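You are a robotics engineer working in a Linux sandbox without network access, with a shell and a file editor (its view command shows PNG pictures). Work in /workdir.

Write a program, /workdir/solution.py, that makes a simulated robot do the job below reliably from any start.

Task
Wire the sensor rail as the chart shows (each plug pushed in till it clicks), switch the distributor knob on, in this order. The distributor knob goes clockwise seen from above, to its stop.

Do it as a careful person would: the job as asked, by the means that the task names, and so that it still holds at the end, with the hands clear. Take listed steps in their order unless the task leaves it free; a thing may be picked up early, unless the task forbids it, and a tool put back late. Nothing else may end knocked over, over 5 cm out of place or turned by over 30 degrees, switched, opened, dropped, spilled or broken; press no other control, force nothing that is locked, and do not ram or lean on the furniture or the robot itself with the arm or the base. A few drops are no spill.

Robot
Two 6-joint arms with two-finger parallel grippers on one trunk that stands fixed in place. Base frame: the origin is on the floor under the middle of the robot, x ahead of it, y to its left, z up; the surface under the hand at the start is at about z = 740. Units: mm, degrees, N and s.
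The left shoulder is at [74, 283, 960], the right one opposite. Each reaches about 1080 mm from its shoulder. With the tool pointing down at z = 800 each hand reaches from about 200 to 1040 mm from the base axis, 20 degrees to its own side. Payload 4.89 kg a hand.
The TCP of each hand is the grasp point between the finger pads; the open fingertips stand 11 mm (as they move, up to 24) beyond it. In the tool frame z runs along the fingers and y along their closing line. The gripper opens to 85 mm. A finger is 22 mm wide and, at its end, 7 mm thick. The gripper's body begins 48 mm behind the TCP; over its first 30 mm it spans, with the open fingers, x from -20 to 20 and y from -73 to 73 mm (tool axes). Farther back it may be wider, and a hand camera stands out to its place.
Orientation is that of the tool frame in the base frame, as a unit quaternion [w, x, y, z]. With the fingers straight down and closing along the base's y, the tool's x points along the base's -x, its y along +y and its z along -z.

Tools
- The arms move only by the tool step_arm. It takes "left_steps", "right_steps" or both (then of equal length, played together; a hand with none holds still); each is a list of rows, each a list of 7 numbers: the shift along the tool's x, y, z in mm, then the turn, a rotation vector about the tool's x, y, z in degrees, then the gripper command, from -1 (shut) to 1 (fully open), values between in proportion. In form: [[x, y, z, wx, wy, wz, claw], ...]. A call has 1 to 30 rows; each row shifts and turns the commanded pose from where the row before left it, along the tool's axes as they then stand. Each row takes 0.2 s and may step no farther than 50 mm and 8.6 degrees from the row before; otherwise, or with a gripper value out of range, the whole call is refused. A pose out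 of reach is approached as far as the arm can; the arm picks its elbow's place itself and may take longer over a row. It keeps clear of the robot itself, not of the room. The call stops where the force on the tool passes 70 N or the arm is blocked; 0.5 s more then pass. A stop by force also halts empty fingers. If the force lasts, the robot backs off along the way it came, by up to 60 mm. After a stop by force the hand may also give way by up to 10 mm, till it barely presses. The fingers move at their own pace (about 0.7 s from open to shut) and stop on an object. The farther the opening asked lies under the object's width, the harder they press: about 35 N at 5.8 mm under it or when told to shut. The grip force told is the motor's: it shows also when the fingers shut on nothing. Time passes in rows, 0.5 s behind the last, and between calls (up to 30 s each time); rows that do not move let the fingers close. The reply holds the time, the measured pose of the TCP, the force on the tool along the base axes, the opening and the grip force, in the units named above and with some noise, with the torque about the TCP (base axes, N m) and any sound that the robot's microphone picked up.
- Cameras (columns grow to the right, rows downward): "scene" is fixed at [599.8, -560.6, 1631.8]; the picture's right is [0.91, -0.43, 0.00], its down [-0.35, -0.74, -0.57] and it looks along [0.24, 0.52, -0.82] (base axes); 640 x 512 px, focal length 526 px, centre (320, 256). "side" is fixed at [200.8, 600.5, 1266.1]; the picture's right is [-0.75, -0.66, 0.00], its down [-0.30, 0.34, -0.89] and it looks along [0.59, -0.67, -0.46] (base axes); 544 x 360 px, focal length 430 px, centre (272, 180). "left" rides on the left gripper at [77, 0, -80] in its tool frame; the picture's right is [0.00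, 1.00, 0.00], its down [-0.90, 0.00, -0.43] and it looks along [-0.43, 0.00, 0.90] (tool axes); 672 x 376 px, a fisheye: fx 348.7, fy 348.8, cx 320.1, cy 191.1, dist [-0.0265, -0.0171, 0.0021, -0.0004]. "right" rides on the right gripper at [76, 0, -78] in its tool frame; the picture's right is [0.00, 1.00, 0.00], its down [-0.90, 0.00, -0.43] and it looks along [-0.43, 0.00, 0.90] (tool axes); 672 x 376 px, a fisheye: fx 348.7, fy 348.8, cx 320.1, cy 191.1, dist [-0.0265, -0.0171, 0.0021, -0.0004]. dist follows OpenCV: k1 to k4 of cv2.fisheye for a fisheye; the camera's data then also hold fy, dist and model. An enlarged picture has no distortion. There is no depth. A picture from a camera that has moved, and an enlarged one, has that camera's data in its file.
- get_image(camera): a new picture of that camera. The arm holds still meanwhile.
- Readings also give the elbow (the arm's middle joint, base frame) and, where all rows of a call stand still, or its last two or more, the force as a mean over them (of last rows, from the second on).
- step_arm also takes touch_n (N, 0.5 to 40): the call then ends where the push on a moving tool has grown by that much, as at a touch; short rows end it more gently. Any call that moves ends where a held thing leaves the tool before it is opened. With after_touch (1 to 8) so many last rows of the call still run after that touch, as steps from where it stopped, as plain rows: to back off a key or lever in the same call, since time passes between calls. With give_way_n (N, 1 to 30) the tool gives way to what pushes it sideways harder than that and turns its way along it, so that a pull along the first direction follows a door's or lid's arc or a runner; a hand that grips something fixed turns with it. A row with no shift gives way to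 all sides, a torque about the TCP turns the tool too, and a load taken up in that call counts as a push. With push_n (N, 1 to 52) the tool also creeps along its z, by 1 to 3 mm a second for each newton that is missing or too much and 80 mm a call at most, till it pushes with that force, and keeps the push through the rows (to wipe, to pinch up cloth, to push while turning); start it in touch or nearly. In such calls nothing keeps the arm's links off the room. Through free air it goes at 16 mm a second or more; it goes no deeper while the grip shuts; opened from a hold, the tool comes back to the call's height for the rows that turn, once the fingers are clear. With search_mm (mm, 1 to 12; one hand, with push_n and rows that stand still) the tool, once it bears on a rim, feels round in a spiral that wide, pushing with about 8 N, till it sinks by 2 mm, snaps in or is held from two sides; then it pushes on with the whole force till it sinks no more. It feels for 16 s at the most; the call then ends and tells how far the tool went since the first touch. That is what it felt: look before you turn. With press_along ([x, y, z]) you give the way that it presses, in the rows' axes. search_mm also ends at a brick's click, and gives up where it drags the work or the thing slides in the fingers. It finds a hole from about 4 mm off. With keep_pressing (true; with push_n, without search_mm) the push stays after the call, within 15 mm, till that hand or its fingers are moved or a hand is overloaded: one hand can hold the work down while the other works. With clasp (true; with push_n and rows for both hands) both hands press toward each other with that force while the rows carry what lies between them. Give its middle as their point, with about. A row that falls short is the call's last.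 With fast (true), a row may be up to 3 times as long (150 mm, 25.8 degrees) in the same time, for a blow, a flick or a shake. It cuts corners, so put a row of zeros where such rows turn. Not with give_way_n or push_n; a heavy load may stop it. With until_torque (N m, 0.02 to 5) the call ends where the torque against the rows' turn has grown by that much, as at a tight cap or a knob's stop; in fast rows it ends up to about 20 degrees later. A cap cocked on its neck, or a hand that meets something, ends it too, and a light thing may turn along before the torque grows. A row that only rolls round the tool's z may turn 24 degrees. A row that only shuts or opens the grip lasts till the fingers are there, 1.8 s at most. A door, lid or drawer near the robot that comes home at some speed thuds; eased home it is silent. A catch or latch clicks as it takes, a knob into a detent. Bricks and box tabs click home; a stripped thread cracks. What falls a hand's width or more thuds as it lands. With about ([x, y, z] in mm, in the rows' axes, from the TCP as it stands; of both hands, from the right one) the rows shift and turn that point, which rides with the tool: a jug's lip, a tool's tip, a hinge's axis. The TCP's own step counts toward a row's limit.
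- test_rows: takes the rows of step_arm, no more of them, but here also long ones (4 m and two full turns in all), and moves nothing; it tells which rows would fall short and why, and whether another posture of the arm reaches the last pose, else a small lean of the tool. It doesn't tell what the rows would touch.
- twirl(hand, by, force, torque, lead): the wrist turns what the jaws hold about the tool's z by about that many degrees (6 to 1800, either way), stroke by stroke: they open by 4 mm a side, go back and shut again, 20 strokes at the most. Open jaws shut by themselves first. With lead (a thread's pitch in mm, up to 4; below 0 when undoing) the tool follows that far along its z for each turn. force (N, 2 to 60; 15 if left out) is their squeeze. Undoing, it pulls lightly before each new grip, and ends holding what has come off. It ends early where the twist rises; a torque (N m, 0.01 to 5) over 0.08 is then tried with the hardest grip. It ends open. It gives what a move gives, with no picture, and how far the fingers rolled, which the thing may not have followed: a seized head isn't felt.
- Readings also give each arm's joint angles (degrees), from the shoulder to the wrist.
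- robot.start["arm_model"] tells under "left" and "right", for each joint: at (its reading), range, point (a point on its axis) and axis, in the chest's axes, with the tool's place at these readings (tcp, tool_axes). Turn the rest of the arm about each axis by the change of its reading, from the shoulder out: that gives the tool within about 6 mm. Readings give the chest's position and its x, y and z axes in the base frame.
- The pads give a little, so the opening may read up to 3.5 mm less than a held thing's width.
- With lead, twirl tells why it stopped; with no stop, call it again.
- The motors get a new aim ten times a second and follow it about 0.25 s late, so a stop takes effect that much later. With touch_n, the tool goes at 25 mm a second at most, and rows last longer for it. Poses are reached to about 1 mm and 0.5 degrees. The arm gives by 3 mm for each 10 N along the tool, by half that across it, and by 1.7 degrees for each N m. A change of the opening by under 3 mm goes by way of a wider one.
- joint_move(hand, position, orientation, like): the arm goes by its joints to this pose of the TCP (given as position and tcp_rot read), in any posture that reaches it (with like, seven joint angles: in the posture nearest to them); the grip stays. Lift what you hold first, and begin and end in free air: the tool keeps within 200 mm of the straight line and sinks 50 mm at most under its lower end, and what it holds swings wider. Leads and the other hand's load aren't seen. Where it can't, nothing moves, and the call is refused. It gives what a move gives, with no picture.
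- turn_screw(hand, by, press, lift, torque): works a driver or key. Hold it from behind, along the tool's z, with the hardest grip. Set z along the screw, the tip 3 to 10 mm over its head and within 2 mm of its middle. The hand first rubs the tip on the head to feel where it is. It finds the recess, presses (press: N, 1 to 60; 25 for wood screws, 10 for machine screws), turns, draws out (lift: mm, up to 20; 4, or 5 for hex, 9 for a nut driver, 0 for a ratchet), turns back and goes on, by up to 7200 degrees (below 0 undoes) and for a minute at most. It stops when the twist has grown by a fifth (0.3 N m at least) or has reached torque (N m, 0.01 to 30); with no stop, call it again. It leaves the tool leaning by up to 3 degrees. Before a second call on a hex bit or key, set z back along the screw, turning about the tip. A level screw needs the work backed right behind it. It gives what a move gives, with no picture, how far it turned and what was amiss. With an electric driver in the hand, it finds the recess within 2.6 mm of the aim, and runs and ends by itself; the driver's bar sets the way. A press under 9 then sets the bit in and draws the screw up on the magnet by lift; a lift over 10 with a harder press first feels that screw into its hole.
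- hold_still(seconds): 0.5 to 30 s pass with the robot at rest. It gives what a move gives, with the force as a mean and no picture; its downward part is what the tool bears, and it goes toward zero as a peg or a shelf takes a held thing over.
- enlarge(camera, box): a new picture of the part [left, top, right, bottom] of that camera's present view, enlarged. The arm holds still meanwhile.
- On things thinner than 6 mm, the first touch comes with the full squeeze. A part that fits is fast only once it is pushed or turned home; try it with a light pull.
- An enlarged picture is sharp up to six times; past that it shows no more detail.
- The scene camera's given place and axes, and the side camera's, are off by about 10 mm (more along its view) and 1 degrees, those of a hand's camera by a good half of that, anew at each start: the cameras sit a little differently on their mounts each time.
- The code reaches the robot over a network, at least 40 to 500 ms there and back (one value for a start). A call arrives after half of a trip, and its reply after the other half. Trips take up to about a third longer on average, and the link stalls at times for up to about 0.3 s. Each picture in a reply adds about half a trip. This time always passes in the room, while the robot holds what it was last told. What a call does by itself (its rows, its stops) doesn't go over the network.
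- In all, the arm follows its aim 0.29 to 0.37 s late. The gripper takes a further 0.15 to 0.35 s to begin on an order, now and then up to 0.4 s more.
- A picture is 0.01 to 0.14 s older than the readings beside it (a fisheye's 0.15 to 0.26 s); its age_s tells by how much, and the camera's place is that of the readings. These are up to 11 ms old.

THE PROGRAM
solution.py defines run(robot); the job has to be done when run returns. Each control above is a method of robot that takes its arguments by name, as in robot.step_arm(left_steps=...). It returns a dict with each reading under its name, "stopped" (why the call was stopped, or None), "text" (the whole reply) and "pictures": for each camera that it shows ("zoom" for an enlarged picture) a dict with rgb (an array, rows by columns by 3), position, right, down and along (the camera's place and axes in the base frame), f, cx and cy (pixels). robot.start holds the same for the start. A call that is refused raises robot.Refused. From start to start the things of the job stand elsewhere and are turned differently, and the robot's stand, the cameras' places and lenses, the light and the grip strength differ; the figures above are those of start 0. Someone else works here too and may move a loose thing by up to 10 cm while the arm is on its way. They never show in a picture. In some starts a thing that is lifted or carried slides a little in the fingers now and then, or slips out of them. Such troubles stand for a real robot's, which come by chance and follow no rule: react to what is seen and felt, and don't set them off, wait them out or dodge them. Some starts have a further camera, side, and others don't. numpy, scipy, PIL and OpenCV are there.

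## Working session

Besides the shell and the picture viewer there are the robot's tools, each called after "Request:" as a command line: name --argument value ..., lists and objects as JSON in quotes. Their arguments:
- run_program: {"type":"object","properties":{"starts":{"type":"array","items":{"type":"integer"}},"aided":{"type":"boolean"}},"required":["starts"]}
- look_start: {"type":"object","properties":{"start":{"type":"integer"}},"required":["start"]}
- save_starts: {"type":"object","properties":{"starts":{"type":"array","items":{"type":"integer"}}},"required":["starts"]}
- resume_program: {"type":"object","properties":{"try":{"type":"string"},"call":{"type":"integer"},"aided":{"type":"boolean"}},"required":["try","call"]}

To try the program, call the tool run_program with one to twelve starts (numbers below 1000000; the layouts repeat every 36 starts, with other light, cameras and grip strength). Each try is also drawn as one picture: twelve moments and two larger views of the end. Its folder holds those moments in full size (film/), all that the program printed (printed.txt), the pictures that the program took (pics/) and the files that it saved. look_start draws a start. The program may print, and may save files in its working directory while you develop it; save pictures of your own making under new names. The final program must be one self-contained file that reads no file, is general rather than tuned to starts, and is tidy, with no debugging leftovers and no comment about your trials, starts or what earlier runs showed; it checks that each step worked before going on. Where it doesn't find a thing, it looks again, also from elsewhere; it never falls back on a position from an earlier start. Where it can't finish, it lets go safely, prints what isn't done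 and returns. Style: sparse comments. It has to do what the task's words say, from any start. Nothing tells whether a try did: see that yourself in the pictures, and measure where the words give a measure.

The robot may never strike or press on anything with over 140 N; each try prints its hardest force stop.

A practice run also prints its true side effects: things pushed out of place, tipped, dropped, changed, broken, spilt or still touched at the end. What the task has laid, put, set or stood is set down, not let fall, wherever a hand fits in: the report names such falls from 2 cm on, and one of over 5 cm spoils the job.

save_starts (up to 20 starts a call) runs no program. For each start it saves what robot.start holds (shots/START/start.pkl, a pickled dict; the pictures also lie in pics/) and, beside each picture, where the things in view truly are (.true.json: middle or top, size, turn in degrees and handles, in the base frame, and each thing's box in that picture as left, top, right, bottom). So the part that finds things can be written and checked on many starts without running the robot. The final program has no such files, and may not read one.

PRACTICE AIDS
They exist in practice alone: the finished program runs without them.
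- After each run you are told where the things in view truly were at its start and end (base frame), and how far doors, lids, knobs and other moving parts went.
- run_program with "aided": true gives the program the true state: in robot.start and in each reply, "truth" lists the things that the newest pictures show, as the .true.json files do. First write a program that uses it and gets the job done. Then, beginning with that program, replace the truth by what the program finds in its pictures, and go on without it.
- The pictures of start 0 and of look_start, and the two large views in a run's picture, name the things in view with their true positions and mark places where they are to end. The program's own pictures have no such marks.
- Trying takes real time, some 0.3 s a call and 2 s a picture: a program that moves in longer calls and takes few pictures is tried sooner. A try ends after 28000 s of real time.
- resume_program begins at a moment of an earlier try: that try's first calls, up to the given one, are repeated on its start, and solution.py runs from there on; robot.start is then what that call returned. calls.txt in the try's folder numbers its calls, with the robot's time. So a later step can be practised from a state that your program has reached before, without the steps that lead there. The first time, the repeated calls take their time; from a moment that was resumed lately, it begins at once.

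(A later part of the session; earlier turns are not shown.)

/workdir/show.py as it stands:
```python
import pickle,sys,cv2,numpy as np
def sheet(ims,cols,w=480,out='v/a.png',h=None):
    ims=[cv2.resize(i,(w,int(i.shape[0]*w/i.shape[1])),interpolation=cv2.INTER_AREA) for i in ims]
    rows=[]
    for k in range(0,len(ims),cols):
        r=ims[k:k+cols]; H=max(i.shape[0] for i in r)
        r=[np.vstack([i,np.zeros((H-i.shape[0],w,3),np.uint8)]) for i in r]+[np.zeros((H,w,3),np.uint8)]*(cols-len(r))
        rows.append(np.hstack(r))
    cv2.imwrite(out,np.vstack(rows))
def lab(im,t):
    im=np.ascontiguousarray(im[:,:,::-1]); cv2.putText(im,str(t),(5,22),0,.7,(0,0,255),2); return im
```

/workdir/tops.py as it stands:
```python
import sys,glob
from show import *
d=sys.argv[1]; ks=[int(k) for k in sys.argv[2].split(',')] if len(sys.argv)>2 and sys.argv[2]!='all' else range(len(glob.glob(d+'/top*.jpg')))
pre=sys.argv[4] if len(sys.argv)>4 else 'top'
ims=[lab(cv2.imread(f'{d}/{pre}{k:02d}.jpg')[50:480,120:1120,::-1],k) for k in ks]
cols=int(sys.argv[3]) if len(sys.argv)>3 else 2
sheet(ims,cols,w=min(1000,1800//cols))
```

Request:
run_program --starts '[0,2,18,26]' --aided true

```text
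start 0: the program ran to its end; ended at 1328 s after 548 calls; force stops 0; side effects: none; picture: runs/011_start0/film.png
truly, at the start (base frame, mm): yellow lead middle [594.0, 86.0, 743.0]; yellow plug middle [701.0, 141.0, 747.0], turned -74.0 degrees; yellow plug middle [718.0, 84.0, 747.0], turned 92.0 degrees; yellow lead middle [645.0, -193.0, 744.0]; yellow plug middle [720.0, -102.0, 747.0], turned 125.0 degrees; yellow plug middle [765.0, -150.0, 747.0], turned 120.0 degrees; black lead middle [594.0, -36.0, 745.0]; black plug middle [704.0, 6.0, 747.0], turned -64.0 degrees; black plug middle [704.0, -57.0, 748.0], turned 107.0 degrees; black lead middle [649.0, -347.0, 743.0]; black plug middle [763.0, -306.0, 747.0], turned 74.0 degrees; black plug middle [769.0, -368.0, 747.0], turned -67.0 degrees; yellow lead middle [691.0, 352.0, 743.0]; yellow plug middle [804.0, 307.0, 747.0], turned 32.0 degrees; yellow plug middle [767.0, 257.0, 747.0], turned -109.0 degrees; yellow lead middle [554.0, -163.0, 743.0]
truly, at the end (base frame, mm): yellow lead middle [709.0, 119.0, 762.0]; yellow plug middle [823.0, 180.0, 784.0], turned 46.0 degrees; yellow plug middle [823.0, 55.0, 785.0], turned 83.0 degrees; yellow lead middle [709.0, -218.0, 763.0]; yellow plug middle [823.0, -155.0, 785.0], turned -66.0 degrees; yellow plug middle [823.0, -280.0, 784.0], turned 76.0 degrees; black lead middle [726.0, -127.0, 781.0]; black plug middle [823.0, -36.0, 786.0], turned 85.0 degrees; black plug middle [823.0, -220.0, 785.0], turned 92.0 degrees; black lead middle [714.0, 30.0, 765.0]; black plug middle [823.0, 120.0, 785.0], turned -63.0 degrees; black plug middle [822.0, -64.0, 785.0], turned 83.0 degrees; yellow lead middle [718.0, 132.0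, 769.0]; yellow plug middle [823.0, 239.0, 786.0], turned -98.0 degrees; yellow plug middle [823.0, 25.0, 785.0], turned -59.0 degrees; yellow lead middle [727.0, -214.0, 777.0]
119. -128.    7.] -72 -> PORT 5
  drag at 28 to [-138.  -49.    7.] -70
S11 t=649 views 1 leads 3/3 doubt [5, 16, 3]
bring black [-135.  -49.    7.] -72 -> PORT 5
  fit [-136.   -46.7    9. ] -69 9 0.63
  insert PORT 5 [10.  -0.1 -0.2] heard: snap
S12 t=697 views 1 leads 2/2 doubt [15, 2]
plan 5.25 [('TOOL', -6, 1), ('EJECT', 22, 1)]
bring yellow [-149.   -7.    7.] 36 -> [-157.  -45.    7.]
  drag at 36 to [-157.  -45.    7.] 0
S13 t=736 views 1 leads 2/2 doubt [15, -1]
plan 3.55 [('TOOL', -43, 1), ('EJECT', 22, 1)]
bring yellow [-158.  -44.    7.] 0 -> TOOL
  fit [-158.   -45.3    7. ] -3 0 0.83
  insert TOOL [ 9.5  0.3 -0.3] heard: snap
S14 t=822 views 4 leads 1/2 doubt [6]
bring yellow [-158.  -49.    7.] 60 -> PORT 6
  fit [-159.6  -50.5    7. ] 66 0 0.82
  insert PORT 6 [9.5 0.2 0.2] heard: snap
S15 t=894 views 4 leads 0/1 doubt []
Trying again: no lead for the open wires was found.
S16 t=902 views 1 leads 1/1 doubt [19]
plan 3.08 [('EJECT', 27, 1)]
bring black [-138.   28.    7.] 0 -> [-151.  -72.    7.]
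  drag at 100 to [-151.  -72.    7.] 0
S17 t=963 views 3 leads 1/1 doubt [10]
plan 2.14 [('EJECT', -40, 1)]
bring black [-153.  -41.    7.] 12 -> [-155.  -60.    7.]
  fit [-167.4  -41.2   55.9] 19 -32 0.3
Trying again: the fingers closed to 0.1 mm.
S18 t=1011 views 3 leads 1/1 doubt [5]
plan 3.26 [('EJECT', -12, 0)]
bring black [-153.  -41.    7.] 12 -> [-155.  -60.    7.]
  drag at 92 to [-155.  -60.    7.] 0
S19 t=1068 views 3 leads 1/1 doubt [13]
plan 1.8 [('EJECT', -70, 1)]
bring black [-153.  -71.    7.] -12 -> EJECT
Trying again: a cable lies in the fingers' way.
S20 t=1102 views 3 leads 1/1 doubt [9]
plan 2.41 [('EJECT', -35, 0)]
bring black [-142.  -36.    7.] 24 -> [-147.  -18.    7.]
  fit [-146.1  -34.1    7. ] 28 0 0.38
S21 t=1142 views 1 leads 1/1 doubt [13]
plan 1.91 [('EJECT', -117, 1)]
bring black [-165. -117.    7.] -48 -> EJECT
  drag at 28 to [-180.  -83.    7.] 0
S22 t=1182 views 1 leads 1/1 doubt [13]
plan 1.55 [('EJECT', -83, 1)]
bring black [-180.  -84.    7.] 0 -> EJECT
  fit [-179.7  -84.1    7. ] -1 0 0.53
  insert EJECT [9.5 0.4 0.2] heard: snap
S23 t=1234 views 1 leads 1/1 doubt [17]
bring black [-190.  -33.    7.] 108 -> PORT 4
  fit [-191.8  -33.     7. ] 114 0 0.54
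  insert PORT 4 [ 9.8 -0.  -0. ] heard: snap
S24 t=1285 views 1 leads 0/0 doubt []
knob 3 -55.55864805137398 heard: click 13.4 stopped in row 5 (left hand): the torque grew by the amount asked; the commanded pose is now the measured one
lamp 0.43537414 1.7

start 2: the program ran to its end; ended at 1022 s after 403 calls; force stops 0; side effects: none; picture: runs/011_start2/film.png
truly, at the start (base frame, mm): yellow lead middle [693.0, 198.0, 743.0]; yellow plug middle [813.0, 221.0, 747.0], turned 65.0 degrees; yellow plug middle [808.0, 159.0, 747.0], turned -76.0 degrees; yellow lead middle [572.0, 10.0, 743.0]; yellow plug middle [689.0, 46.0, 747.0], turned 89.0 degrees; yellow plug middle [692.0, -16.0, 747.0], turned -87.0 degrees; black lead middle [686.0, 75.0, 744.0]; black plug middle [800.0, 115.0, 747.0], turned -83.0 degrees; black plug middle [804.0, 53.0, 747.0], turned 94.0 degrees; black lead middle [708.0, -358.0, 743.0]; black plug middle [812.0, -295.0, 747.0], turned 85.0 degrees; black plug middle [830.0, -355.0, 747.0], turned -56.0 degrees; yellow lead middle [632.0, 281.0, 743.0]; yellow plug middle [744.0, 330.0, 747.0], turned 78.0 degrees; yellow plug middle [753.0, 269.0, 747.0], turned -63.0 degrees; yellow lead middle [601.0, -226.0, 743.0]
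truly, at the end (base frame, mm): yellow lead middle [710.0, 175.0, 764.0]; yellow plug middle [823.0, 230.0, 785.0], turned -114.0 degrees; yellow plug middle [823.0, 105.0, 785.0], turned 89.0 degrees; yellow lead middle [709.0, -163.0, 763.0]; yellow plug middle [823.0, -105.0, 785.0], turned -89.0 degrees; yellow plug middle [822.0, -230.0, 784.0], turned -25.0 degrees; black lead middle [715.0, 75.0, 763.0]; black plug middle [823.0, 170.0, 785.0], turned -87.0 degrees; black plug middle [823.0, -15.0, 785.0], turned 88.0 degrees; black lead middle [714.0, -77.0, 765.0]; black plug middle [823.0, 15.0, 785.0], turned -82.0 degrees; black plug middle [823.0, -170.0, 785.0], turned 90.0 degrees; yellow lead middle [720.0, 175.0, 765.0]; yellow plug middle [823.0, 290.0, 785.0], turned -90.0 degrees; yellow plug middle [823.0, 75.0, 785.0], turned -74.0 degrees; yellow lead middle [725.0, -168.0, 763.0]
ads 3/3 doubt [2, 6, -1]
plan 3.29 [('LIFT', 78, 0), ('EJECT', -294, 0), ('CLAMP', 269, 1)]
bring black [-19.   9.   7.] 36 -> [-90.  15.   7.]
Trying again: neither the plug nor its cable can be grasped.
S8 t=468 views 1 leads 3/3 doubt [2, 7, -1]
plan 3.29 [('LIFT', 78, 0), ('EJECT', -294, 0), ('CLAMP', 269, 1)]
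bring black [-19.   9.   7.] 36 -> [-90.  15.   7.]
Trying again: neither the plug nor its cable can be grasped.
S9 t=480 views 1 leads 3/3 doubt [2, 6, -1]
plan 3.26 [('LIFT', 78, 0), ('CLAMP', 269, 1), ('EJECT', -294, 0)]
bring black [-139.   78.    7.] 72 -> LIFT
  fit [-141.7   76.9    7. ] 77 0 0.62
  insert LIFT [ 9.6 -0.1  0.4] heard: snap
S10 t=534 views 1 leads 3/3 doubt [16, 6, -1]
bring black [-10.  -0.   7.] 48 -> PORT 5
  drag at 140 to [-236.  -57.    7.] -100
S11 t=580 views 1 leads 3/3 doubt [7, 6, -1]
bring black [-165.  -31.    7.] -72 -> PORT 5
  fit [-166.3  -30.     7. ] -71 0 0.59
  insert PORT 5 [8.7 0.  0.3] heard: snap
S12 t=633 views 1 leads 2/2 doubt [6, -1]
plan 2.27 [('EJECT', -294, 0), ('CLAMP', 269, 1)]
bring black [ -88. -294.    7.] 24 -> PORT 4
  fit [ -85.1 -292.     7. ] 28 0 0.59
  insert PORT 4 [ 9.6  0.3 -0.3] heard: snap
S13 t=700 views 1 leads 2/2 doubt [8, -1]
bring black [ -98. -281.    7.] -60 -> EJECT
  drag at 180 to [-236. -212.    7.] -100
S14 t=744 views 1 leads 2/2 doubt [8, -2]
bring black [-190. -202.    7.] -84 -> EJECT
Trying again: a cable lies in the fingers' way.
S15 t=762 views 1 leads 2/2 doubt [1, -1]
bring black [-190. -202.    7.] -84 -> EJECT
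  drag at 60 to [-236. -212.    7.] -100
Trying again: a cable lies in the fingers' way.
S16 t=780 views 1 leads 2/2 doubt [1, -1]
bring black [-190. -202.    7.] -84 -> EJECT
  drag at 84 to [-268. -204.    7.] -110
S17 t=821 views 1 leads 2/2 doubt [1, -1]
bring black [-268. -204.    7.] -108 -> EJECT
  fit [-266.6 -201.8    7. ] -112 0 0.62
  insert EJECT [ 9.3  0.2 -0. ] heard: snap
S18 t=878 views 1 leads 1/1 doubt [-1]
plan 0.27 [('CLAMP', 269, 1)]
bring yellow [-86. 270.   7.] 12 -> PORT 2
  fit [-87.2 269.2   7. ] 9 0 0.82
  insert PORT 2 [10.1 -0.2 -0. ] heard: snap
S19 t=938 views 1 leads 1/1 doubt [7]
bring yellow [-74. 308.   7.] 48 -> CLAMP
  fit [-77.9 306.6   7. ] 51 0 0.78
  insert CLAMP [ 9.6 -0.1  0.2] heard: snap
S20 t=986 views 1 leads 0/0 doubt []
knob 0 -58.376938963831165 heard: click 14.5 stopped in row 6 (left hand): the torque grew by the amount asked; the commanded pose is now the measured one
lamp 0.43209878 2.4757283

start 18: the program ran to its end; ended at 747 s after 337 calls; force stops 0; side effects: none; picture: runs/011_start18/film.png
truly, at the start (base frame, mm): yellow lead middle [295.0, 235.0, 743.0]; yellow plug middle [406.0, 187.0, 747.0], turned 127.0 degrees; yellow plug middle [368.0, 138.0, 747.0], turned 45.0 degrees; yellow lead middle [304.0, -75.0, 747.0]; yellow plug middle [407.0, -8.0, 747.0], turned 110.0 degrees; yellow plug middle [426.0, -68.0, 747.0], turned -145.0 degrees; black lead middle [384.0, -34.0, 743.0]; black plug middle [483.0, 22.0, 747.0], turned -82.0 degrees; black plug middle [515.0, -37.0, 747.0], turned -77.0 degrees; black lead middle [329.0, -312.0, 743.0]; black plug middle [443.0, -267.0, 747.0], turned 76.0 degrees; black plug middle [450.0, -328.0, 747.0], turned -65.0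 degrees; yellow lead middle [383.0, 256.0, 744.0]; yellow plug middle [488.0, 318.0, 747.0], turned 107.0 degrees; yellow plug middle [505.0, 259.0, 747.0], turned 106.0 degrees; yellow lead middle [304.0, -106.0, 743.0]
truly, at the end (base frame, mm): yellow lead middle [409.0, 166.0, 763.0]; yellow plug middle [523.0, 230.0, 785.0], turned -84.0 degrees; yellow plug middle [523.0, 105.0, 785.0], turned -72.0 degrees; yellow lead middle [308.0, -291.0, 745.0]; yellow plug middle [352.0, -121.0, 747.0], turned -22.0 degrees; yellow plug middle [431.0, -408.0, 747.0], turned -109.0 degrees; black lead middle [414.0, 77.0, 764.0]; black plug middle [522.0, 169.0, 784.0], turned -14.0 degrees; black plug middle [523.0, -15.0, 785.0], turned 89.0 degrees; black lead middle [329.0, -312.0, 743.0]; black plug middle [443.0, -267.0, 747.0], turned -79.0 degrees; black plug middle [450.0, -329.0, 747.0], turned 93.0 degrees; yellow lead middle [353.0, 233.0, 744.0]; yellow plug middle [430.0, 322.0, 747.0], turned -56.0 degrees; yellow plug middle [451.0, 289.0, 747.0], turned -75.0 degrees; yellow lead middle [409.0, -169.0, 763.0]
76.  141.    7.] -24 -> PORT 1
  fit [-177.   141.5    7. ] -26 0 0.8
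  insert PORT 1 [ 9.4 -0.3  0.2] heard: snap
S5 t=296 views 1 leads 5/5 doubt [0, 1, 8, -1, 5]
bring yellow [-133.  242.    7.] 48 -> STOP
  drag at 116 to [-57. 267.   7.] 40
S6 t=334 views 1 leads 5/5 doubt [0, 1, 8, 3, -2]
bring yellow [-74. 280.   7.] 48 -> STOP
  drag at 132 to [-47. 249.   7.] 35
S7 t=368 views 1 leads 5/5 doubt [0, 1, 8, 0, -1]
bring yellow [-66. 266.   7.] 48 -> STOP
  drag at 124 to [-38. 230.   7.] 30
S8 t=405 views 1 leads 5/5 doubt [0, 2, 8, 0, -1]
bring yellow [-52. 246.   7.] 48 -> STOP
Trying again: a cable lies in the fingers' way.
S9 t=420 views 1 leads 5/5 doubt [0, 1, 2, 0, -2]
bring yellow [-52. 246.   7.] 48 -> STOP
  drag at 116 to [-31. 210.   7.] 25
S10 t=457 views 1 leads 5/5 doubt [0, 1, 1, -1, 3]
bring yellow [-33. 209.   7.] 24 -> STOP
  fit [-36.5 207.4   7. ] 27 0 0.82
  insert STOP [ 9.7 -0.3 -0.5] heard: snap
S11 t=500 views 1 leads 4/4 doubt [0, 1, -1, 2]
plan 5.58 [('LIFT', 22, 0), ('EJECT', -263, 0), ('CLAMP', 342, 1), ('TOOL', -66, 1)]
bring black [-56.  23.   7.] 12 -> LIFT
  fit [-57.   22.1   7. ] 7 0 0.5
  insert LIFT [ 9.3 -0.1 -1.8] heard: snap
S12 t=549 views 1 leads 4/4 doubt [11, 1, 5, -1]
bring black [-23. -28.   7.] -24 -> PORT 5
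  fit [-22.6 -27.5   7. ] -19 0 0.56
  insert PORT 5 [ 9.8 -0.3  0.1] heard: snap
S13 t=591 views 1 leads 3/3 doubt [1, 4, -1]
plan 5.55 [('CLAMP', 344, 1), ('EJECT', -266, 0), ('TOOL', -71, 1)]
bring yellow [-53. 344.   7.] 60 -> [-90. 270.   7.]
  drag at 36 to [-90. 270.   7.] 0
S14 t=630 views 1 leads 3/3 doubt [1, 3, -1]
plan 4.76 [('EJECT', -263, 0), ('TOOL', -71, 1), ('CLAMP', 289, 1)]
bring yellow [-108.  -72.    7.] 0 -> [-118. -417.    7.]
  fit [-108.2  -72.3    7. ] 1 0 0.75
S15 t=689 views 1 leads 3/3 doubt [6, 5, 0]
plan 4.11 [('EJECT', -261, 0), ('CLAMP', 291, 1), ('TOOL', -109, 0)]
bring yellow [-174. -109.    7.] 60 -> [-145. -300.    7.]
  drag at 76 to [-145. -300.    7.] 0
Trying again: the lead caught on something.
Trying again: the left hand did not arrive: it fell short.
Trying again: the left hand did not arrive: it fell short.
Trying again: the left hand did not arrive: it fell short.
Trying again: the left hand did not arrive: it fell short.
Trying again: the left hand did not arrive: it fell short.
Giving up: the wiring could not be finished. Not done: the lead from CLAMP to PORT 2, the lead from EJECT to PORT 4, the lead from TOOL to PORT 6, switching the distributor on.

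start 26: the program ran to its end; ended at 2187 s after 974 calls; force stops 0; side effects: none; picture: runs/011_start26/film.png
truly, at the start (base frame, mm): yellow lead middle [744.0, -7.0, 744.0]; yellow plug middle [840.0, 69.0, 747.0], turned 114.0 degrees; yellow plug middle [864.0, 11.0, 747.0], turned 117.0 degrees; yellow lead middle [645.0, -201.0, 743.0]; yellow plug middle [759.0, -157.0, 747.0], turned 85.0 degrees; yellow plug middle [766.0, -218.0, 747.0], turned -70.0 degrees; black lead middle [726.0, -45.0, 744.0]; black plug middle [846.0, -49.0, 747.0], turned 157.0 degrees; black plug middle [831.0, -111.0, 747.0], turned 70.0 degrees; black lead middle [796.0, -549.0, 743.0]; black plug middle [870.0, -452.0, 747.0], turned 107.0 degrees; black plug middle [908.0, -501.0, 747.0], turned -34.0 degrees; yellow lead middle [636.0, 103.0, 743.0]; yellow plug middle [726.0, 186.0, 747.0], turned 54.0 degrees; yellow plug middle [755.0, 131.0, 747.0], turned -57.0 degrees; yellow lead middle [729.0, -361.0, 743.0]
truly, at the end (base frame, mm): yellow lead middle [759.0, 15.0, 764.0]; yellow plug middle [873.0, 80.0, 785.0], turned 87.0 degrees; yellow plug middle [873.0, -45.0, 785.0], turned 88.0 degrees; yellow lead middle [773.0, -319.0, 768.0]; yellow plug middle [873.0, -196.0, 785.0], turned -86.0 degrees; yellow plug middle [872.0, -440.0, 785.0], turned 88.0 degrees; black lead middle [764.0, -227.0, 765.0]; black plug middle [873.0, -135.0, 785.0], turned -83.0 degrees; black plug middle [872.0, -320.0, 784.0], turned 83.0 degrees; black lead middle [764.0, -73.0, 767.0]; black plug middle [873.0, 19.0, 785.0], turned -84.0 degrees; black plug middle [873.0, -165.0, 785.0], turned 90.0 degrees; yellow lead middle [769.0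, 31.0, 763.0]; yellow plug middle [873.0, 140.0, 785.0], turned -89.0 degrees; yellow plug middle [873.0, -75.0, 785.0], turned -81.0 degrees; yellow lead middle [759.0, -315.0, 761.0]
280, 1)]
bring yellow [-141.  120.    7.] 72 -> STOP
  fit [-143.1  119.5    7. ] 76 0 0.8
  insert STOP [ 8.9  0.1 -0. ] heard: snap
S39 t=1628 views 1 leads 3/3 doubt [9, 7, -1]
bring yellow [ -9. 122.   7.] 60 -> PORT 1
  drag at 148 to [-31. 125.   7.] -25
S40 t=1671 views 1 leads 3/3 doubt [9, 7, -1]
bring yellow [-73.  87.   7.] -36 -> PORT 1
  fit [-72.8  86.6   7. ] -33 0 0.8
  insert PORT 1 [ 9.5 -0.1  0.6] heard: snap
S41 t=1716 views 1 leads 2/2 doubt [10, -1]
plan 1.9 [('CLAMP', 280, 1), ('LIFT', -293, 0)]
bring yellow [-132.  281.    7.] 24 -> PORT 2
  fit [-135.3  280.6    7. ] 28 0 0.79
  insert PORT 2 [ 9.9  0.  -0.2] heard: snap
S42 t=1768 views 1 leads 2/2 doubt [9, 7]
bring yellow [-104.  295.    7.] 60 -> CLAMP
  fit [-108.3  291.9    7. ] 56 0 0.8
  insert CLAMP [8.7 0.1 0.4] heard: snap
S43 t=1821 views 1 leads 1/1 doubt [10]
plan 1.6 [('LIFT', -291, 0)]
bring black [ -89. -291.    7.] 36 -> LIFT
  fit [ -85.9 -289.6    7. ] 35 0 0.53
  insert LIFT [ 9.4  0.2 -0.2] heard: snap
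S44 t=1880 views 1 leads 1/1 doubt [38]
bring black [-161. -124.    7.] -96 -> PORT 5
  drag at 52 to [-236.  -57.    7.] -100
Trying again: the lead caught on something.
The plug in EJECT has come out.
S45 t=1914 views 1 leads 2/2 doubt [13, 12]
bring black [-172. -142.    7.] -84 -> PORT 5
  drag at 116 to [-220.  -59.    7.] -95
S46 t=1952 views 1 leads 2/2 doubt [9, 10]
bring black [-200.  -45.    7.] -84 -> PORT 5
  fit [-202.2  -44.7    7. ] -89 0 0.59
  insert PORT 5 [ 9.5  0.  -0.1] heard: snap
S47 t=2001 views 1 leads 1/1 doubt [10]
bring black [  -6. -177.    7.] 0 -> EJECT
  drag at 28 to [-252. -209.    7.] -105
Trying again: the fingers closed to 1.1 mm.
S48 t=2025 views 1 leads 1/1 doubt [9]
bring black [  -6. -177.    7.] 0 -> EJECT
  drag at 44 to [-252. -209.    7.] -105
Trying again: the lead caught on something.
S49 t=2053 views 1 leads 1/1 doubt [13]
bring black [ -11. -174.    7.] -12 -> EJECT
  drag at 28 to [-268. -204.    7.] -110
S50 t=2095 views 1 leads 1/1 doubt [10]
bring black [-225. -228.    7.] -96 -> EJECT
Trying again: the plug is not where it was.
S51 t=2109 views 1 leads 1/1 doubt [8]
bring black [-204. -244.    7.] -84 -> EJECT
  fit [-205.4 -242.9    7. ] -88 0 0.58
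  insert EJECT [ 9.4  0.3 -0.5] heard: snap
S52 t=2155 views 1 leads 0/0 doubt []
knob 9 -56.211874196991765 heard: click 14.4 stopped in row 5 (right hand): the torque grew by the amount asked; the commanded pose is now the measured one
lamp 0.44360903 1.5454545
```

View /workdir/runs/011_start0/film.png

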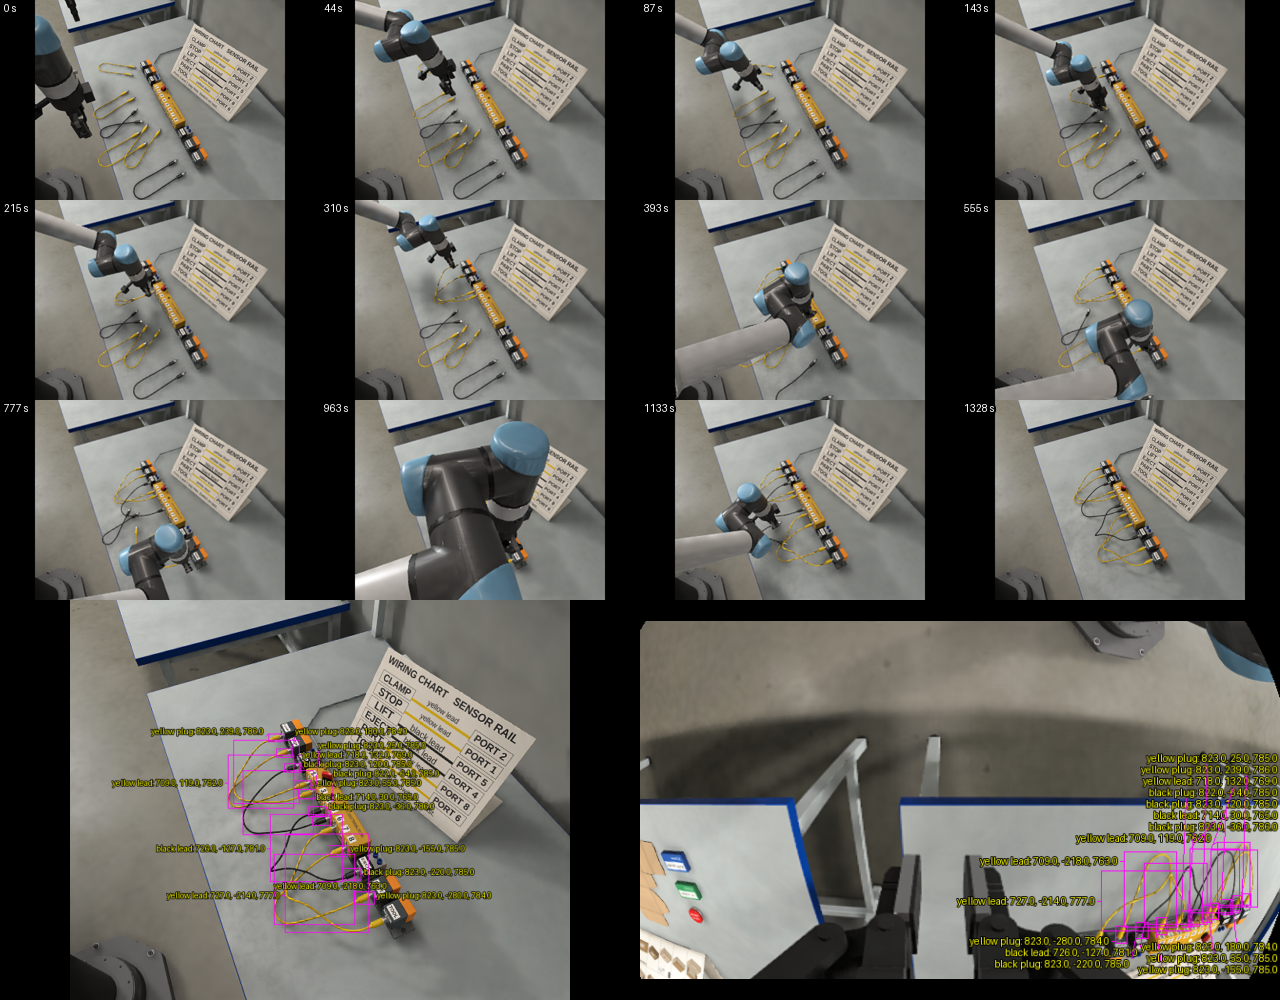

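```bash
cd /workdir && ls runs/011_start0 | head -80 | tr '\n' ' '; grep -v "^  fit\|^  insert" runs/011_start0/printed.txt | head -50; python tops.py runs/011_start0 0,2,4,5,6,7,8,9,10,11,12,14,16,19,22 3
```

```text
calls.txt film film.png log.pkl pics printed.txt raw00.jpg raw01.jpg raw02.jpg raw03.jpg raw04.jpg raw05.jpg raw06.jpg raw07.jpg raw08.jpg raw09.jpg raw10.jpg raw11.jpg raw12.jpg raw13.jpg raw14.jpg raw15.jpg raw16.jpg raw17.jpg raw18.jpg raw19.jpg raw20.jpg raw21.jpg raw22.jpg raw23.jpg raw24.jpg solution.py state.pkl top00.jpg top01.jpg top02.jpg top03.jpg top04.jpg top05.jpg top06.jpg top07.jpg top08.jpg top09.jpg top10.jpg top11.jpg top12.jpg top13.jpg top14.jpg top15.jpg top16.jpg top17.jpg top18.jpg top19.jpg top20.jpg top21.jpg top22.jpg top23.jpg top24.jpg trace.txt S0 t=70 views 1 leads 6/6 doubt [9, 14, 2, 3, 2, 3]
plan 6.04 [('STOP', 189, 0), ('LIFT', -256, 0), ('PART', -101, 1), ('TOOL', -64, 0), ('EJECT', -7, 1), ('CLAMP', 307, 1)]
bring yellow [-138.  190.    7.] 12 -> STOP
S1 t=122 views 1 leads 6/6 doubt [5, 9, 8, 0, -2, 0]
bring yellow [-80.  52.   7.] -48 -> PORT 1
S2 t=174 views 1 leads 5/5 doubt [5, 9, 0, 0, -2]
plan 6.17 [('CLAMP', 307, 1), ('PART', -101, 1), ('LIFT', -256, 0), ('TOOL', -64, 0), ('EJECT', -7, 1)]
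bring yellow [-73. 307.   7.] -36 -> PORT 2
S3 t=232 views 1 leads 5/5 doubt [4, 9, 7, 0, -1]
bring yellow [-19. 291.   7.] 36 -> CLAMP
  drag at 36 to [-154.  299.    7.] 75
S4 t=277 views 1 leads 5/5 doubt [5, 7, 1, 0, -2]
bring yellow [-151.  291.    7.] 72 -> CLAMP
S5 t=327 views 1 leads 4/4 doubt [5, 9, -1, -1]
plan 5.26 [('TOOL', -50, 0), ('LIFT', 47, 0), ('PART', -126, 1), ('EJECT', -256, 0)]
bring black [ -70. -318.    7.] 0 -> [ -90. -402.    7.]
S6 t=382 views 1 leads 4/4 doubt [7, 6, -1, -1]
plan 4.8 [('PART', -99, 1), ('LIFT', -256, 0), ('TOOL', -62, 0), ('EJECT', -5, 1)]
bring yellow [-73. -99.   7.] 24 -> PART
S7 t=434 views 1 leads 4/4 doubt [6, 6, 8, -1]
bring yellow [-82. -26.   7.] 48 -> PORT 8
S8 t=498 views 2 leads 3/3 doubt [7, 6, 0]
plan 4.59 [('LIFT', -256, 0), ('TOOL', -58, 0), ('EJECT', -5, 1)]
bring black [-136.   -5.    7.] -12 -> [-136.  -15.    7.]
S9 t=539 views 1 leads 3/3 doubt [18, 10, 2]
plan 4.18 [('LIFT', -258, 0), ('TOOL', -58, 0), ('EJECT', -15, 1)]
bring black [ -77. -259.    7.] 24 -> LIFT
S10 t=610 views 1 leads 3/3 doubt [14, 12, 7]
bring black [-119. -128.    7.] -72 -> PORT 5
  drag at 28 to [-138.  -49.    7.] -70
S11 t=649 views 1 leads 3/3 doubt [5, 16, 3]
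bring black [-135.  -49.    7.] -72 -> PORT 5
S12 t=697 views 1 leads 2/2 doubt [15, 2]
plan 5.25 [('TOOL', -6, 1), ('EJECT', 22, 1)]
bring yellow [-149.   -7.    7.] 36 -> [-157.  -45.    7.]
  drag at 36 to [-157.  -45.    7.] 0
S13 t=736 views 1 leads 2/2 doubt [15, -1]
plan 3.55 [('TOOL', -43, 1), ('EJECT', 22, 1)]
bring yellow [-158.  -44.    7.] 0 -> TOOL
S14 t=822 views 4 leads 1/2 doubt [6]
bring yellow [-158.  -49.    7.] 60 -> PORT 6
S15 t=894 views 4 leads 0/1 doubt []
Trying again: no lead for the open wires was found.
S16 t=902 views 1 leads 1/1 doubt [19]
plan 3.08 [('EJECT', 27, 1)]
bring black [-138.   28.    7.] 0 -> [-151.  -72.    7.]
  drag at 100 to [-151.  -72.    7.] 0
S17 t=963 views 3 leads 1/1 doubt [10]
plan 2.14 [('EJECT', -40, 1)]
bring black [-153.  -41.    7.] 12 -> [-155.  -60.    7.]
```

View /workdir/v/a.png

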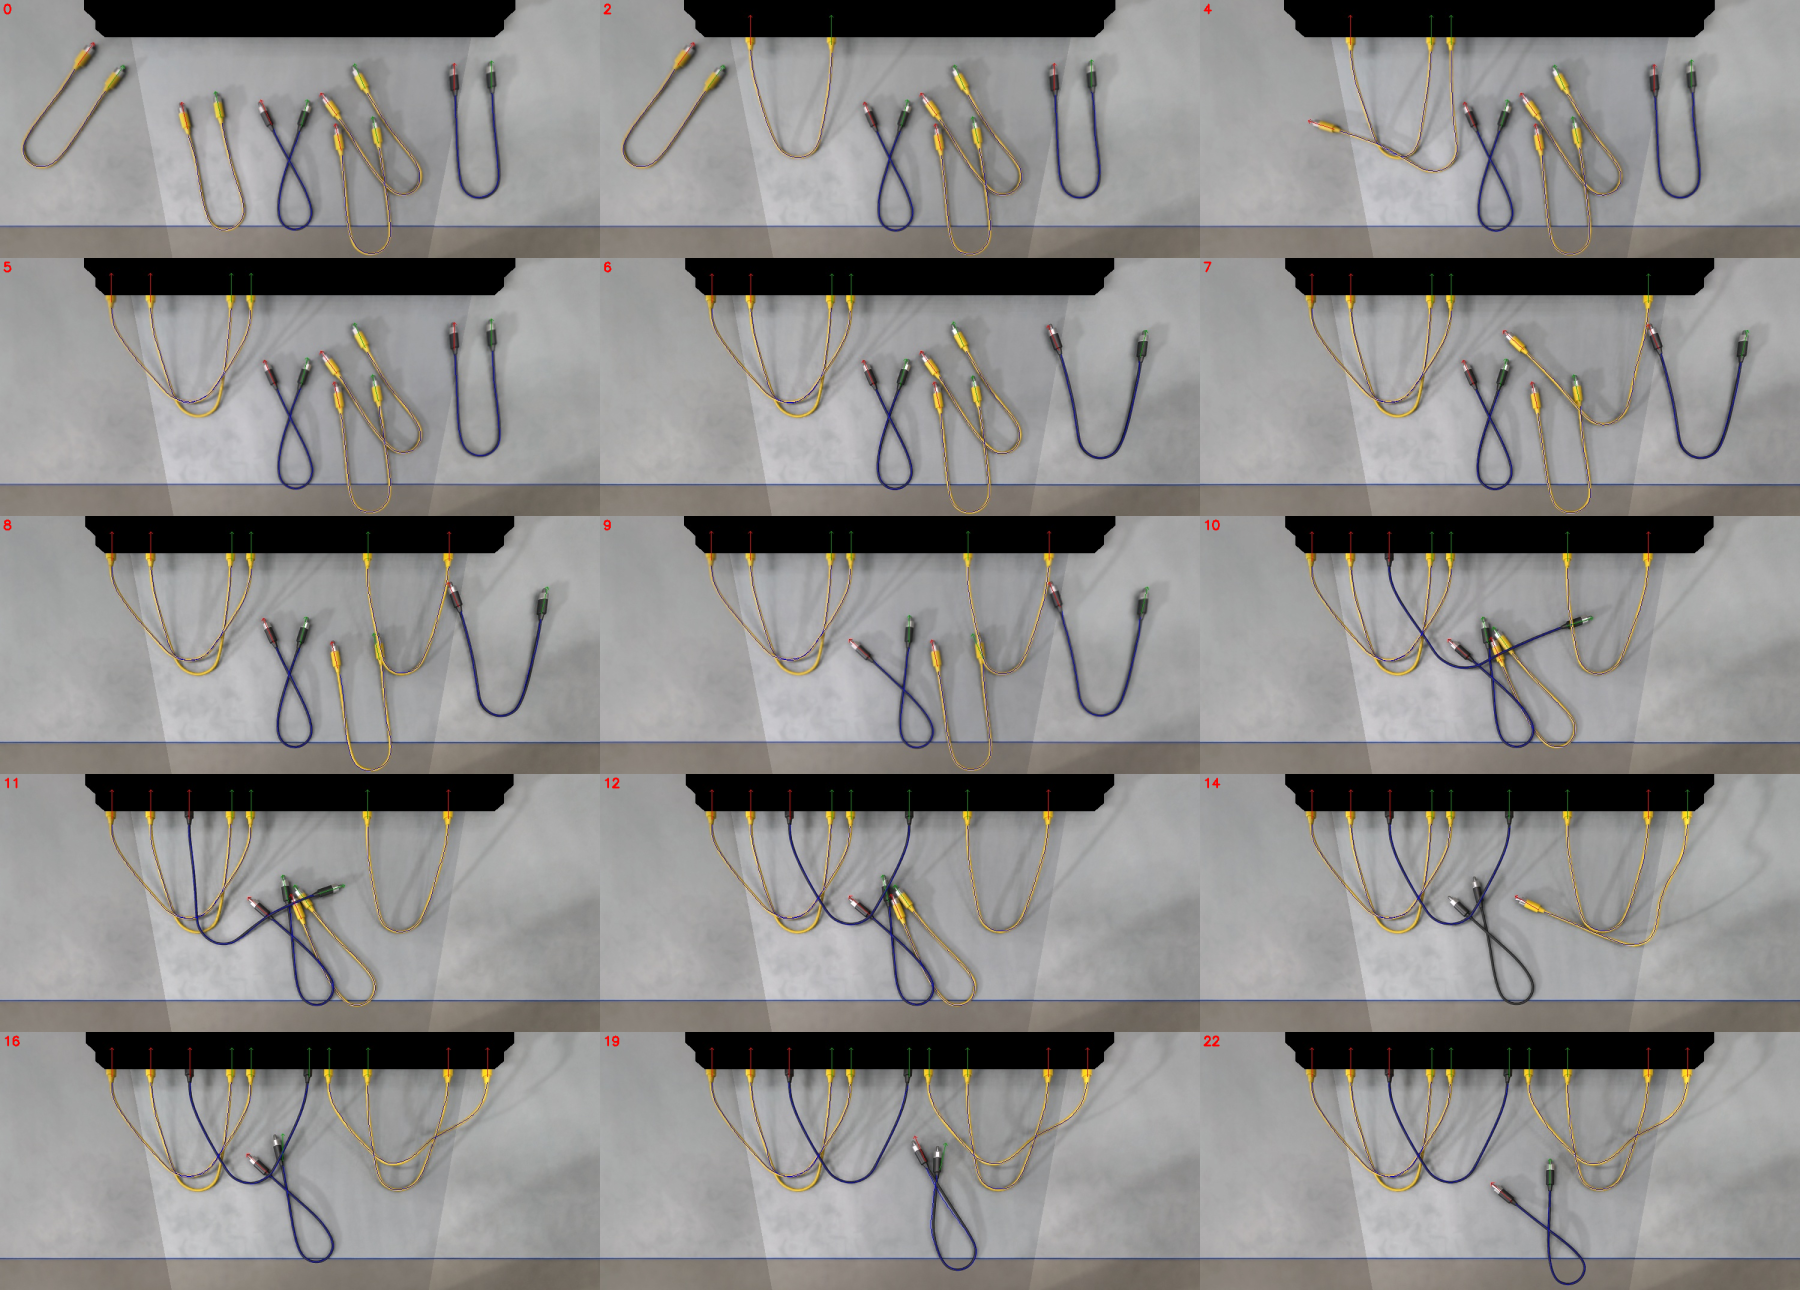

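```bash
cd /workdir && cat > brief.py <<'E'
import sys,re
out=''
for l in open(sys.argv[1]+'/printed.txt'):
    l=re.sub(r'\s+',' ',l.strip()).replace('[ ','[').replace('. 7.]',']').replace('. ',' ').replace('yellow','Y').replace('black','B')
    if l.startswith('S') and ' t=' in l: m=re.match(r'(S\d+) t=(\d+) views (\d) leads (\S+)',l); out+='\n%s %s v%s %s'%m.groups()
    elif l.startswith('fit'): out+='' if ' 7 ]' in l else ' |'+l
    elif l.startswith('insert') and 'snap' in l: out+=' OK'
    elif l.startswith('plan'): out+=' |plan '+l.split()[1]+' '+','.join(x[:2] for x in re.findall(r"\('(\w+)'",l))
    else: out+=' |'+l.replace('bring ','').replace('Trying again: ','!')
print(out)
E
python brief.py runs/011_start2 | head -12; python tops.py runs/011_start2 0,1,2,3,4,5,6,7,10,11,12,13,14,17,19 3
```

```text
S0 73 v1 6/6 |plan 4.03 TO,PA,EJ,ST,CL,LI |B [-26 -295] 12 -> [-90 -300]
S1 129 v1 6/6 |plan 2.92 TO,PA,EJ,ST,LI,CL |Y [-123 -190] 36 -> TOOL OK
S2 185 v1 6/6 |Y [-136 -143] 60 -> PORT 6 OK
S3 238 v1 5/5 |plan 2.56 PA,EJ,ST,CL,LI |Y [-148 -16] 0 -> PART OK
S4 296 v1 5/5 |Y [-157 54] 72 -> PORT 8 OK
S5 355 v1 4/4 |plan 3.32 ST,LI,CL,EJ |Y [-26 223] 0 -> STOP |fit [-27.2 220.9 5.2] -4 0 0.82 OK
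S6 409 v1 4/4 |Y [-26 161] 0 -> PORT 1 OK
S7 456 v1 3/3 |plan 3.29 LI,EJ,CL |B [-19 9] 36 -> [-90 15] |!neither the plug nor its cable can be grasped.
S8 468 v1 3/3 |plan 3.29 LI,EJ,CL |B [-19 9] 36 -> [-90 15] |!neither the plug nor its cable can be grasped.
S9 480 v1 3/3 |plan 3.26 LI,CL,EJ |B [-139 78] 72 -> LIFT OK
S10 534 v1 3/3 |B [-10 -0] 48 -> PORT 5 |drag at 140 to [-236 -57] -100
```

View /workdir/v/a.png

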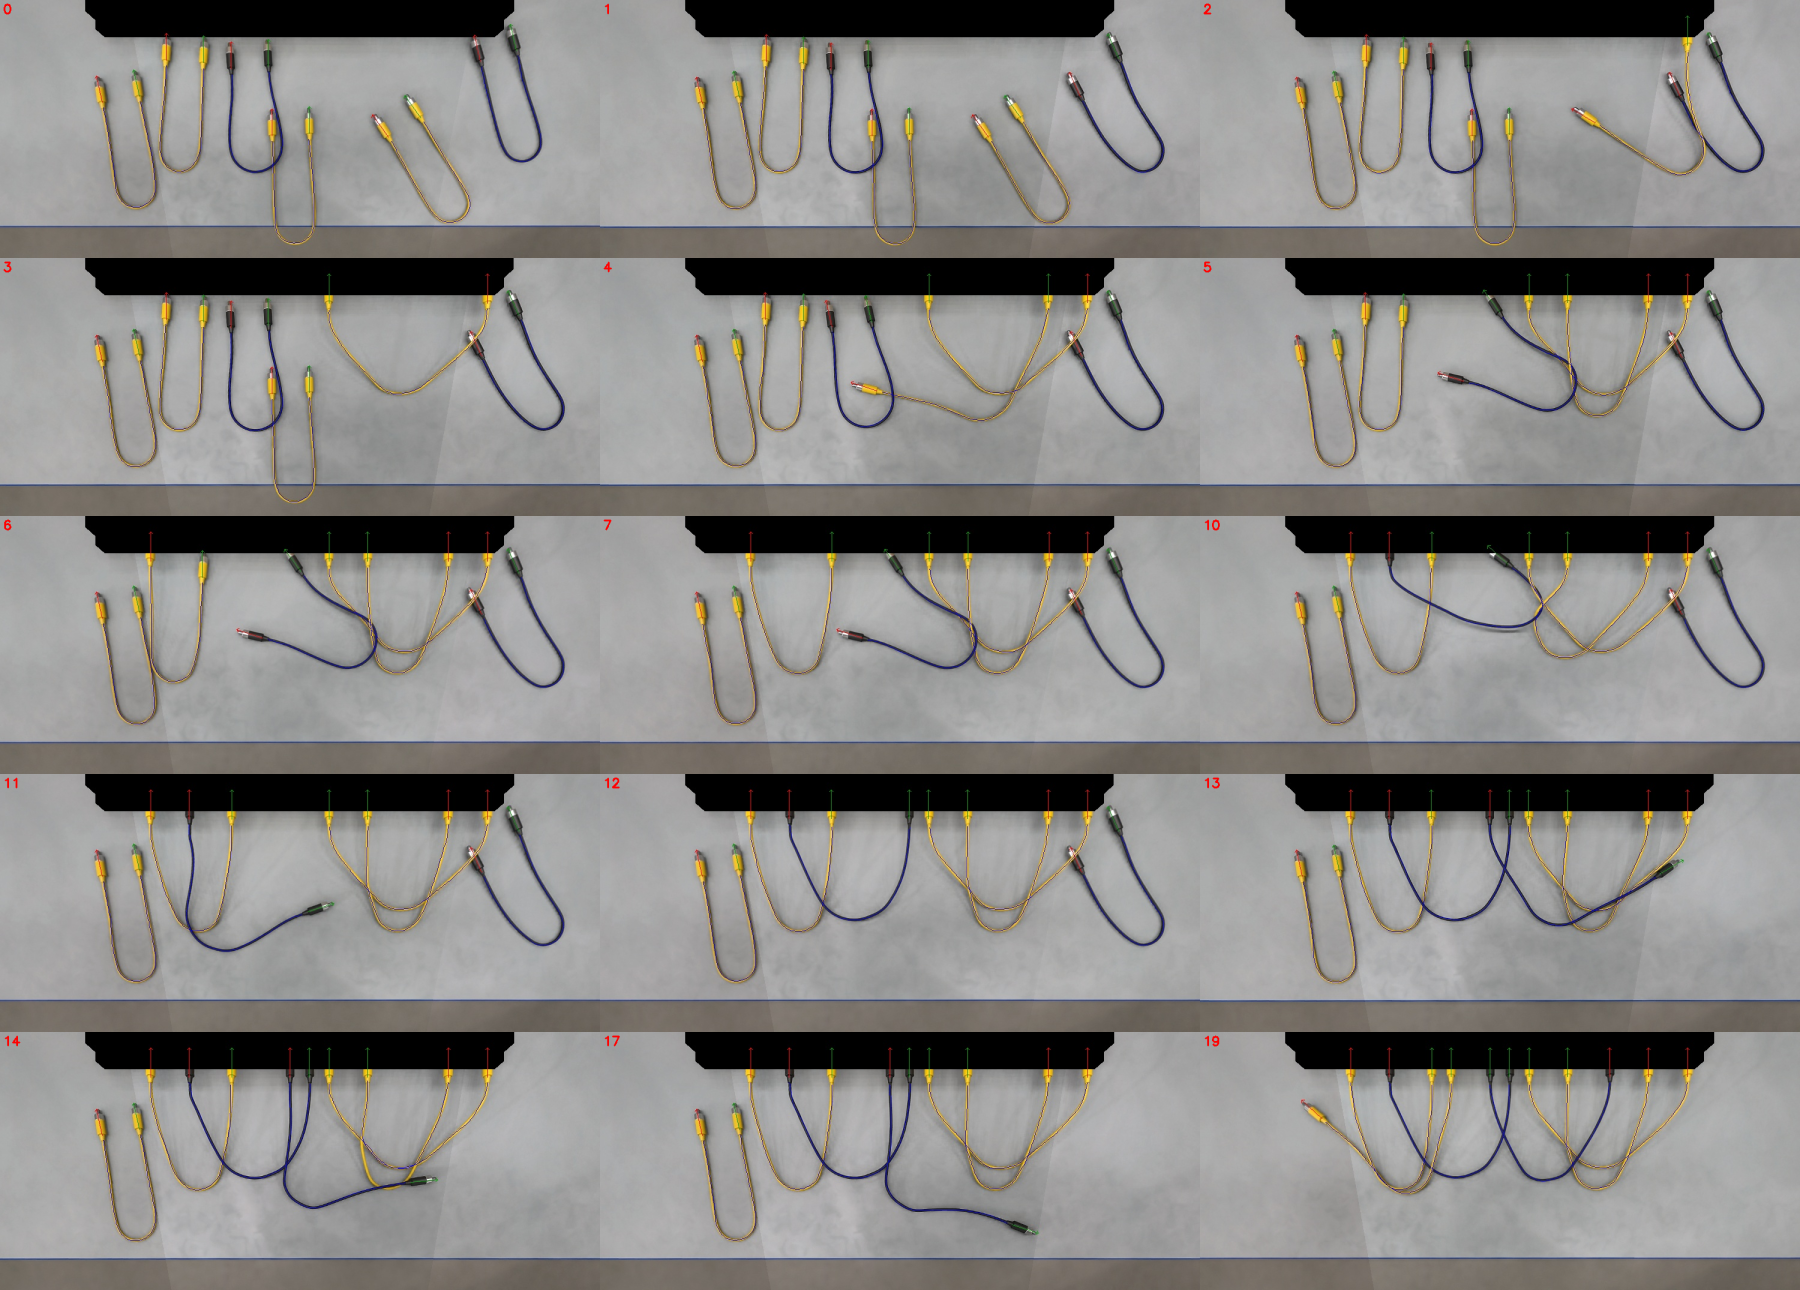

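```bash
cd /workdir && python brief.py runs/011_start18 | head -7; tail -22 runs/011_start18/trace.txt | cut -c1-220; python tops.py runs/011_start18 0,1,2,3,4,5,6,7,8,10,11,12,13,14,15 3
```

```text
S0 62 v1 6/6 |plan 6.75 PA,ST,CL,LI,EJ,TO |Y [-164 -193] -24 -> PART OK
S1 116 v1 6/6 |Y [-69 -123] 24 -> PORT 8 OK
S2 161 v1 5/5 |plan 6.7 ST,LI,CL,EJ,TO |Y [-51 322] 24 -> [-90 357]
S3 206 v1 5/5 |plan 5.54 ST,CL,LI,EJ,TO |Y [-30 274] 12 -> [-90 270]
S4 247 v1 5/5 |plan 5.8 ST,CL,LI,EJ,TO |Y [-176 141] -24 -> PORT 1 OK
S5 296 v1 5/5 |Y [-133 242] 48 -> STOP |drag at 116 to [-57 267] 40
316 722.2 l carry<put_down [305.2, -215.8, 836.9] F [-0.2, -0.2, -0.4] o 3.5 29.9
317 727.1 l recover<wire_up [305.1, -216.1, 764.9] F [0.1, -1.1, 0.2] o 3.5 29.8 stopped in row 19 (left hand): the force on the tool changed by as much as was asked; the commanded pose now l
318 728.6 l let_go<recover [304.6, -214.9, 765.0] F [-0.1, -0.3, 0.3] o 18.3 0.0
319 730.3 l let_go<recover [302.6, -219.5, 824.9] F [-0.5, -0.2, -0.8] o 18.3 0.1
320 731.2 l view_from<_dev_vf [302.6, -219.5, 825.2] F [0.2, -0.6, -0.4] o 18.3 0.0
321 732.2 l let_go<recover [302.6, -219.5, 825.1] F [0.1, 0.1, 0.2] o 18.3 0.1
322 733.1 l let_go<recover [302.6, -219.5, 825.1] F [0.4, 0.2, 0.3] o 18.3 0.1
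323 734.0 l view_from<_dev_vf [302.6, -219.5, 825.1] F [-0.3, 0.1, 0.1] o 18.3 0.1
324 734.9 l let_go<recover [302.6, -219.5, 825.1] F [0.2, 0.3, 0.0] o 18.3 0.1
325 735.8 l let_go<recover [302.6, -219.5, 825.1] F [-0.4, -0.6, 0.2] o 18.3 0.1
326 736.7 l view_from<_dev_vf [302.6, -219.5, 825.1] F [-0.1, 0.1, 0.2] o 18.3 0.1
327 737.6 l let_go<recover [302.6, -219.5, 825.1] F [-0.2, -0.8, -0.2] o 18.3 0.0
328 738.6 l let_go<recover [302.6, -219.5, 825.1] F [-0.1, 0.6, 0.1] o 18.3 0.1
329 739.5 l view_from<_dev_vf [302.6, -219.5, 825.1] F [-0.3, -0.4, 0.6] o 18.3 0.1
330 740.4 l let_go<recover [302.6, -219.5, 825.1] F [0.6, -0.9, -0.2] o 18.3 0.0
331 741.3 l let_go<recover [302.6, -219.5, 825.1] F [0.9, -0.3, -0.6] o 18.3 0.0
332 742.2 l view_from<_dev_vf [302.6, -219.5, 825.1] F [-0.3, -1.4, -0.2] o 18.3 0.0
333 743.1 l let_go<recover [302.6, -219.5, 825.1] F [-0.1, -1.2, 0.5] o 18.3 0.0
334 744.0 l let_go<recover [302.6, -219.5, 825.1] F [-0.5, 0.2, -0.6] o 18.3 0.0
335 745.0 l let_go<recover [302.6, -219.5, 825.1] F [-0.4, 0.0, 0.3] o 18.3 0.2
336 745.9 l let_go<recover [302.6, -219.5, 825.1] F [0.8, -0.1, -0.2] o 18.3 0.1
337 746.8 l park<run [302.6, -219.5, 825.1] F [0.1, -0.7, -0.4] o 18.3 0.0
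```

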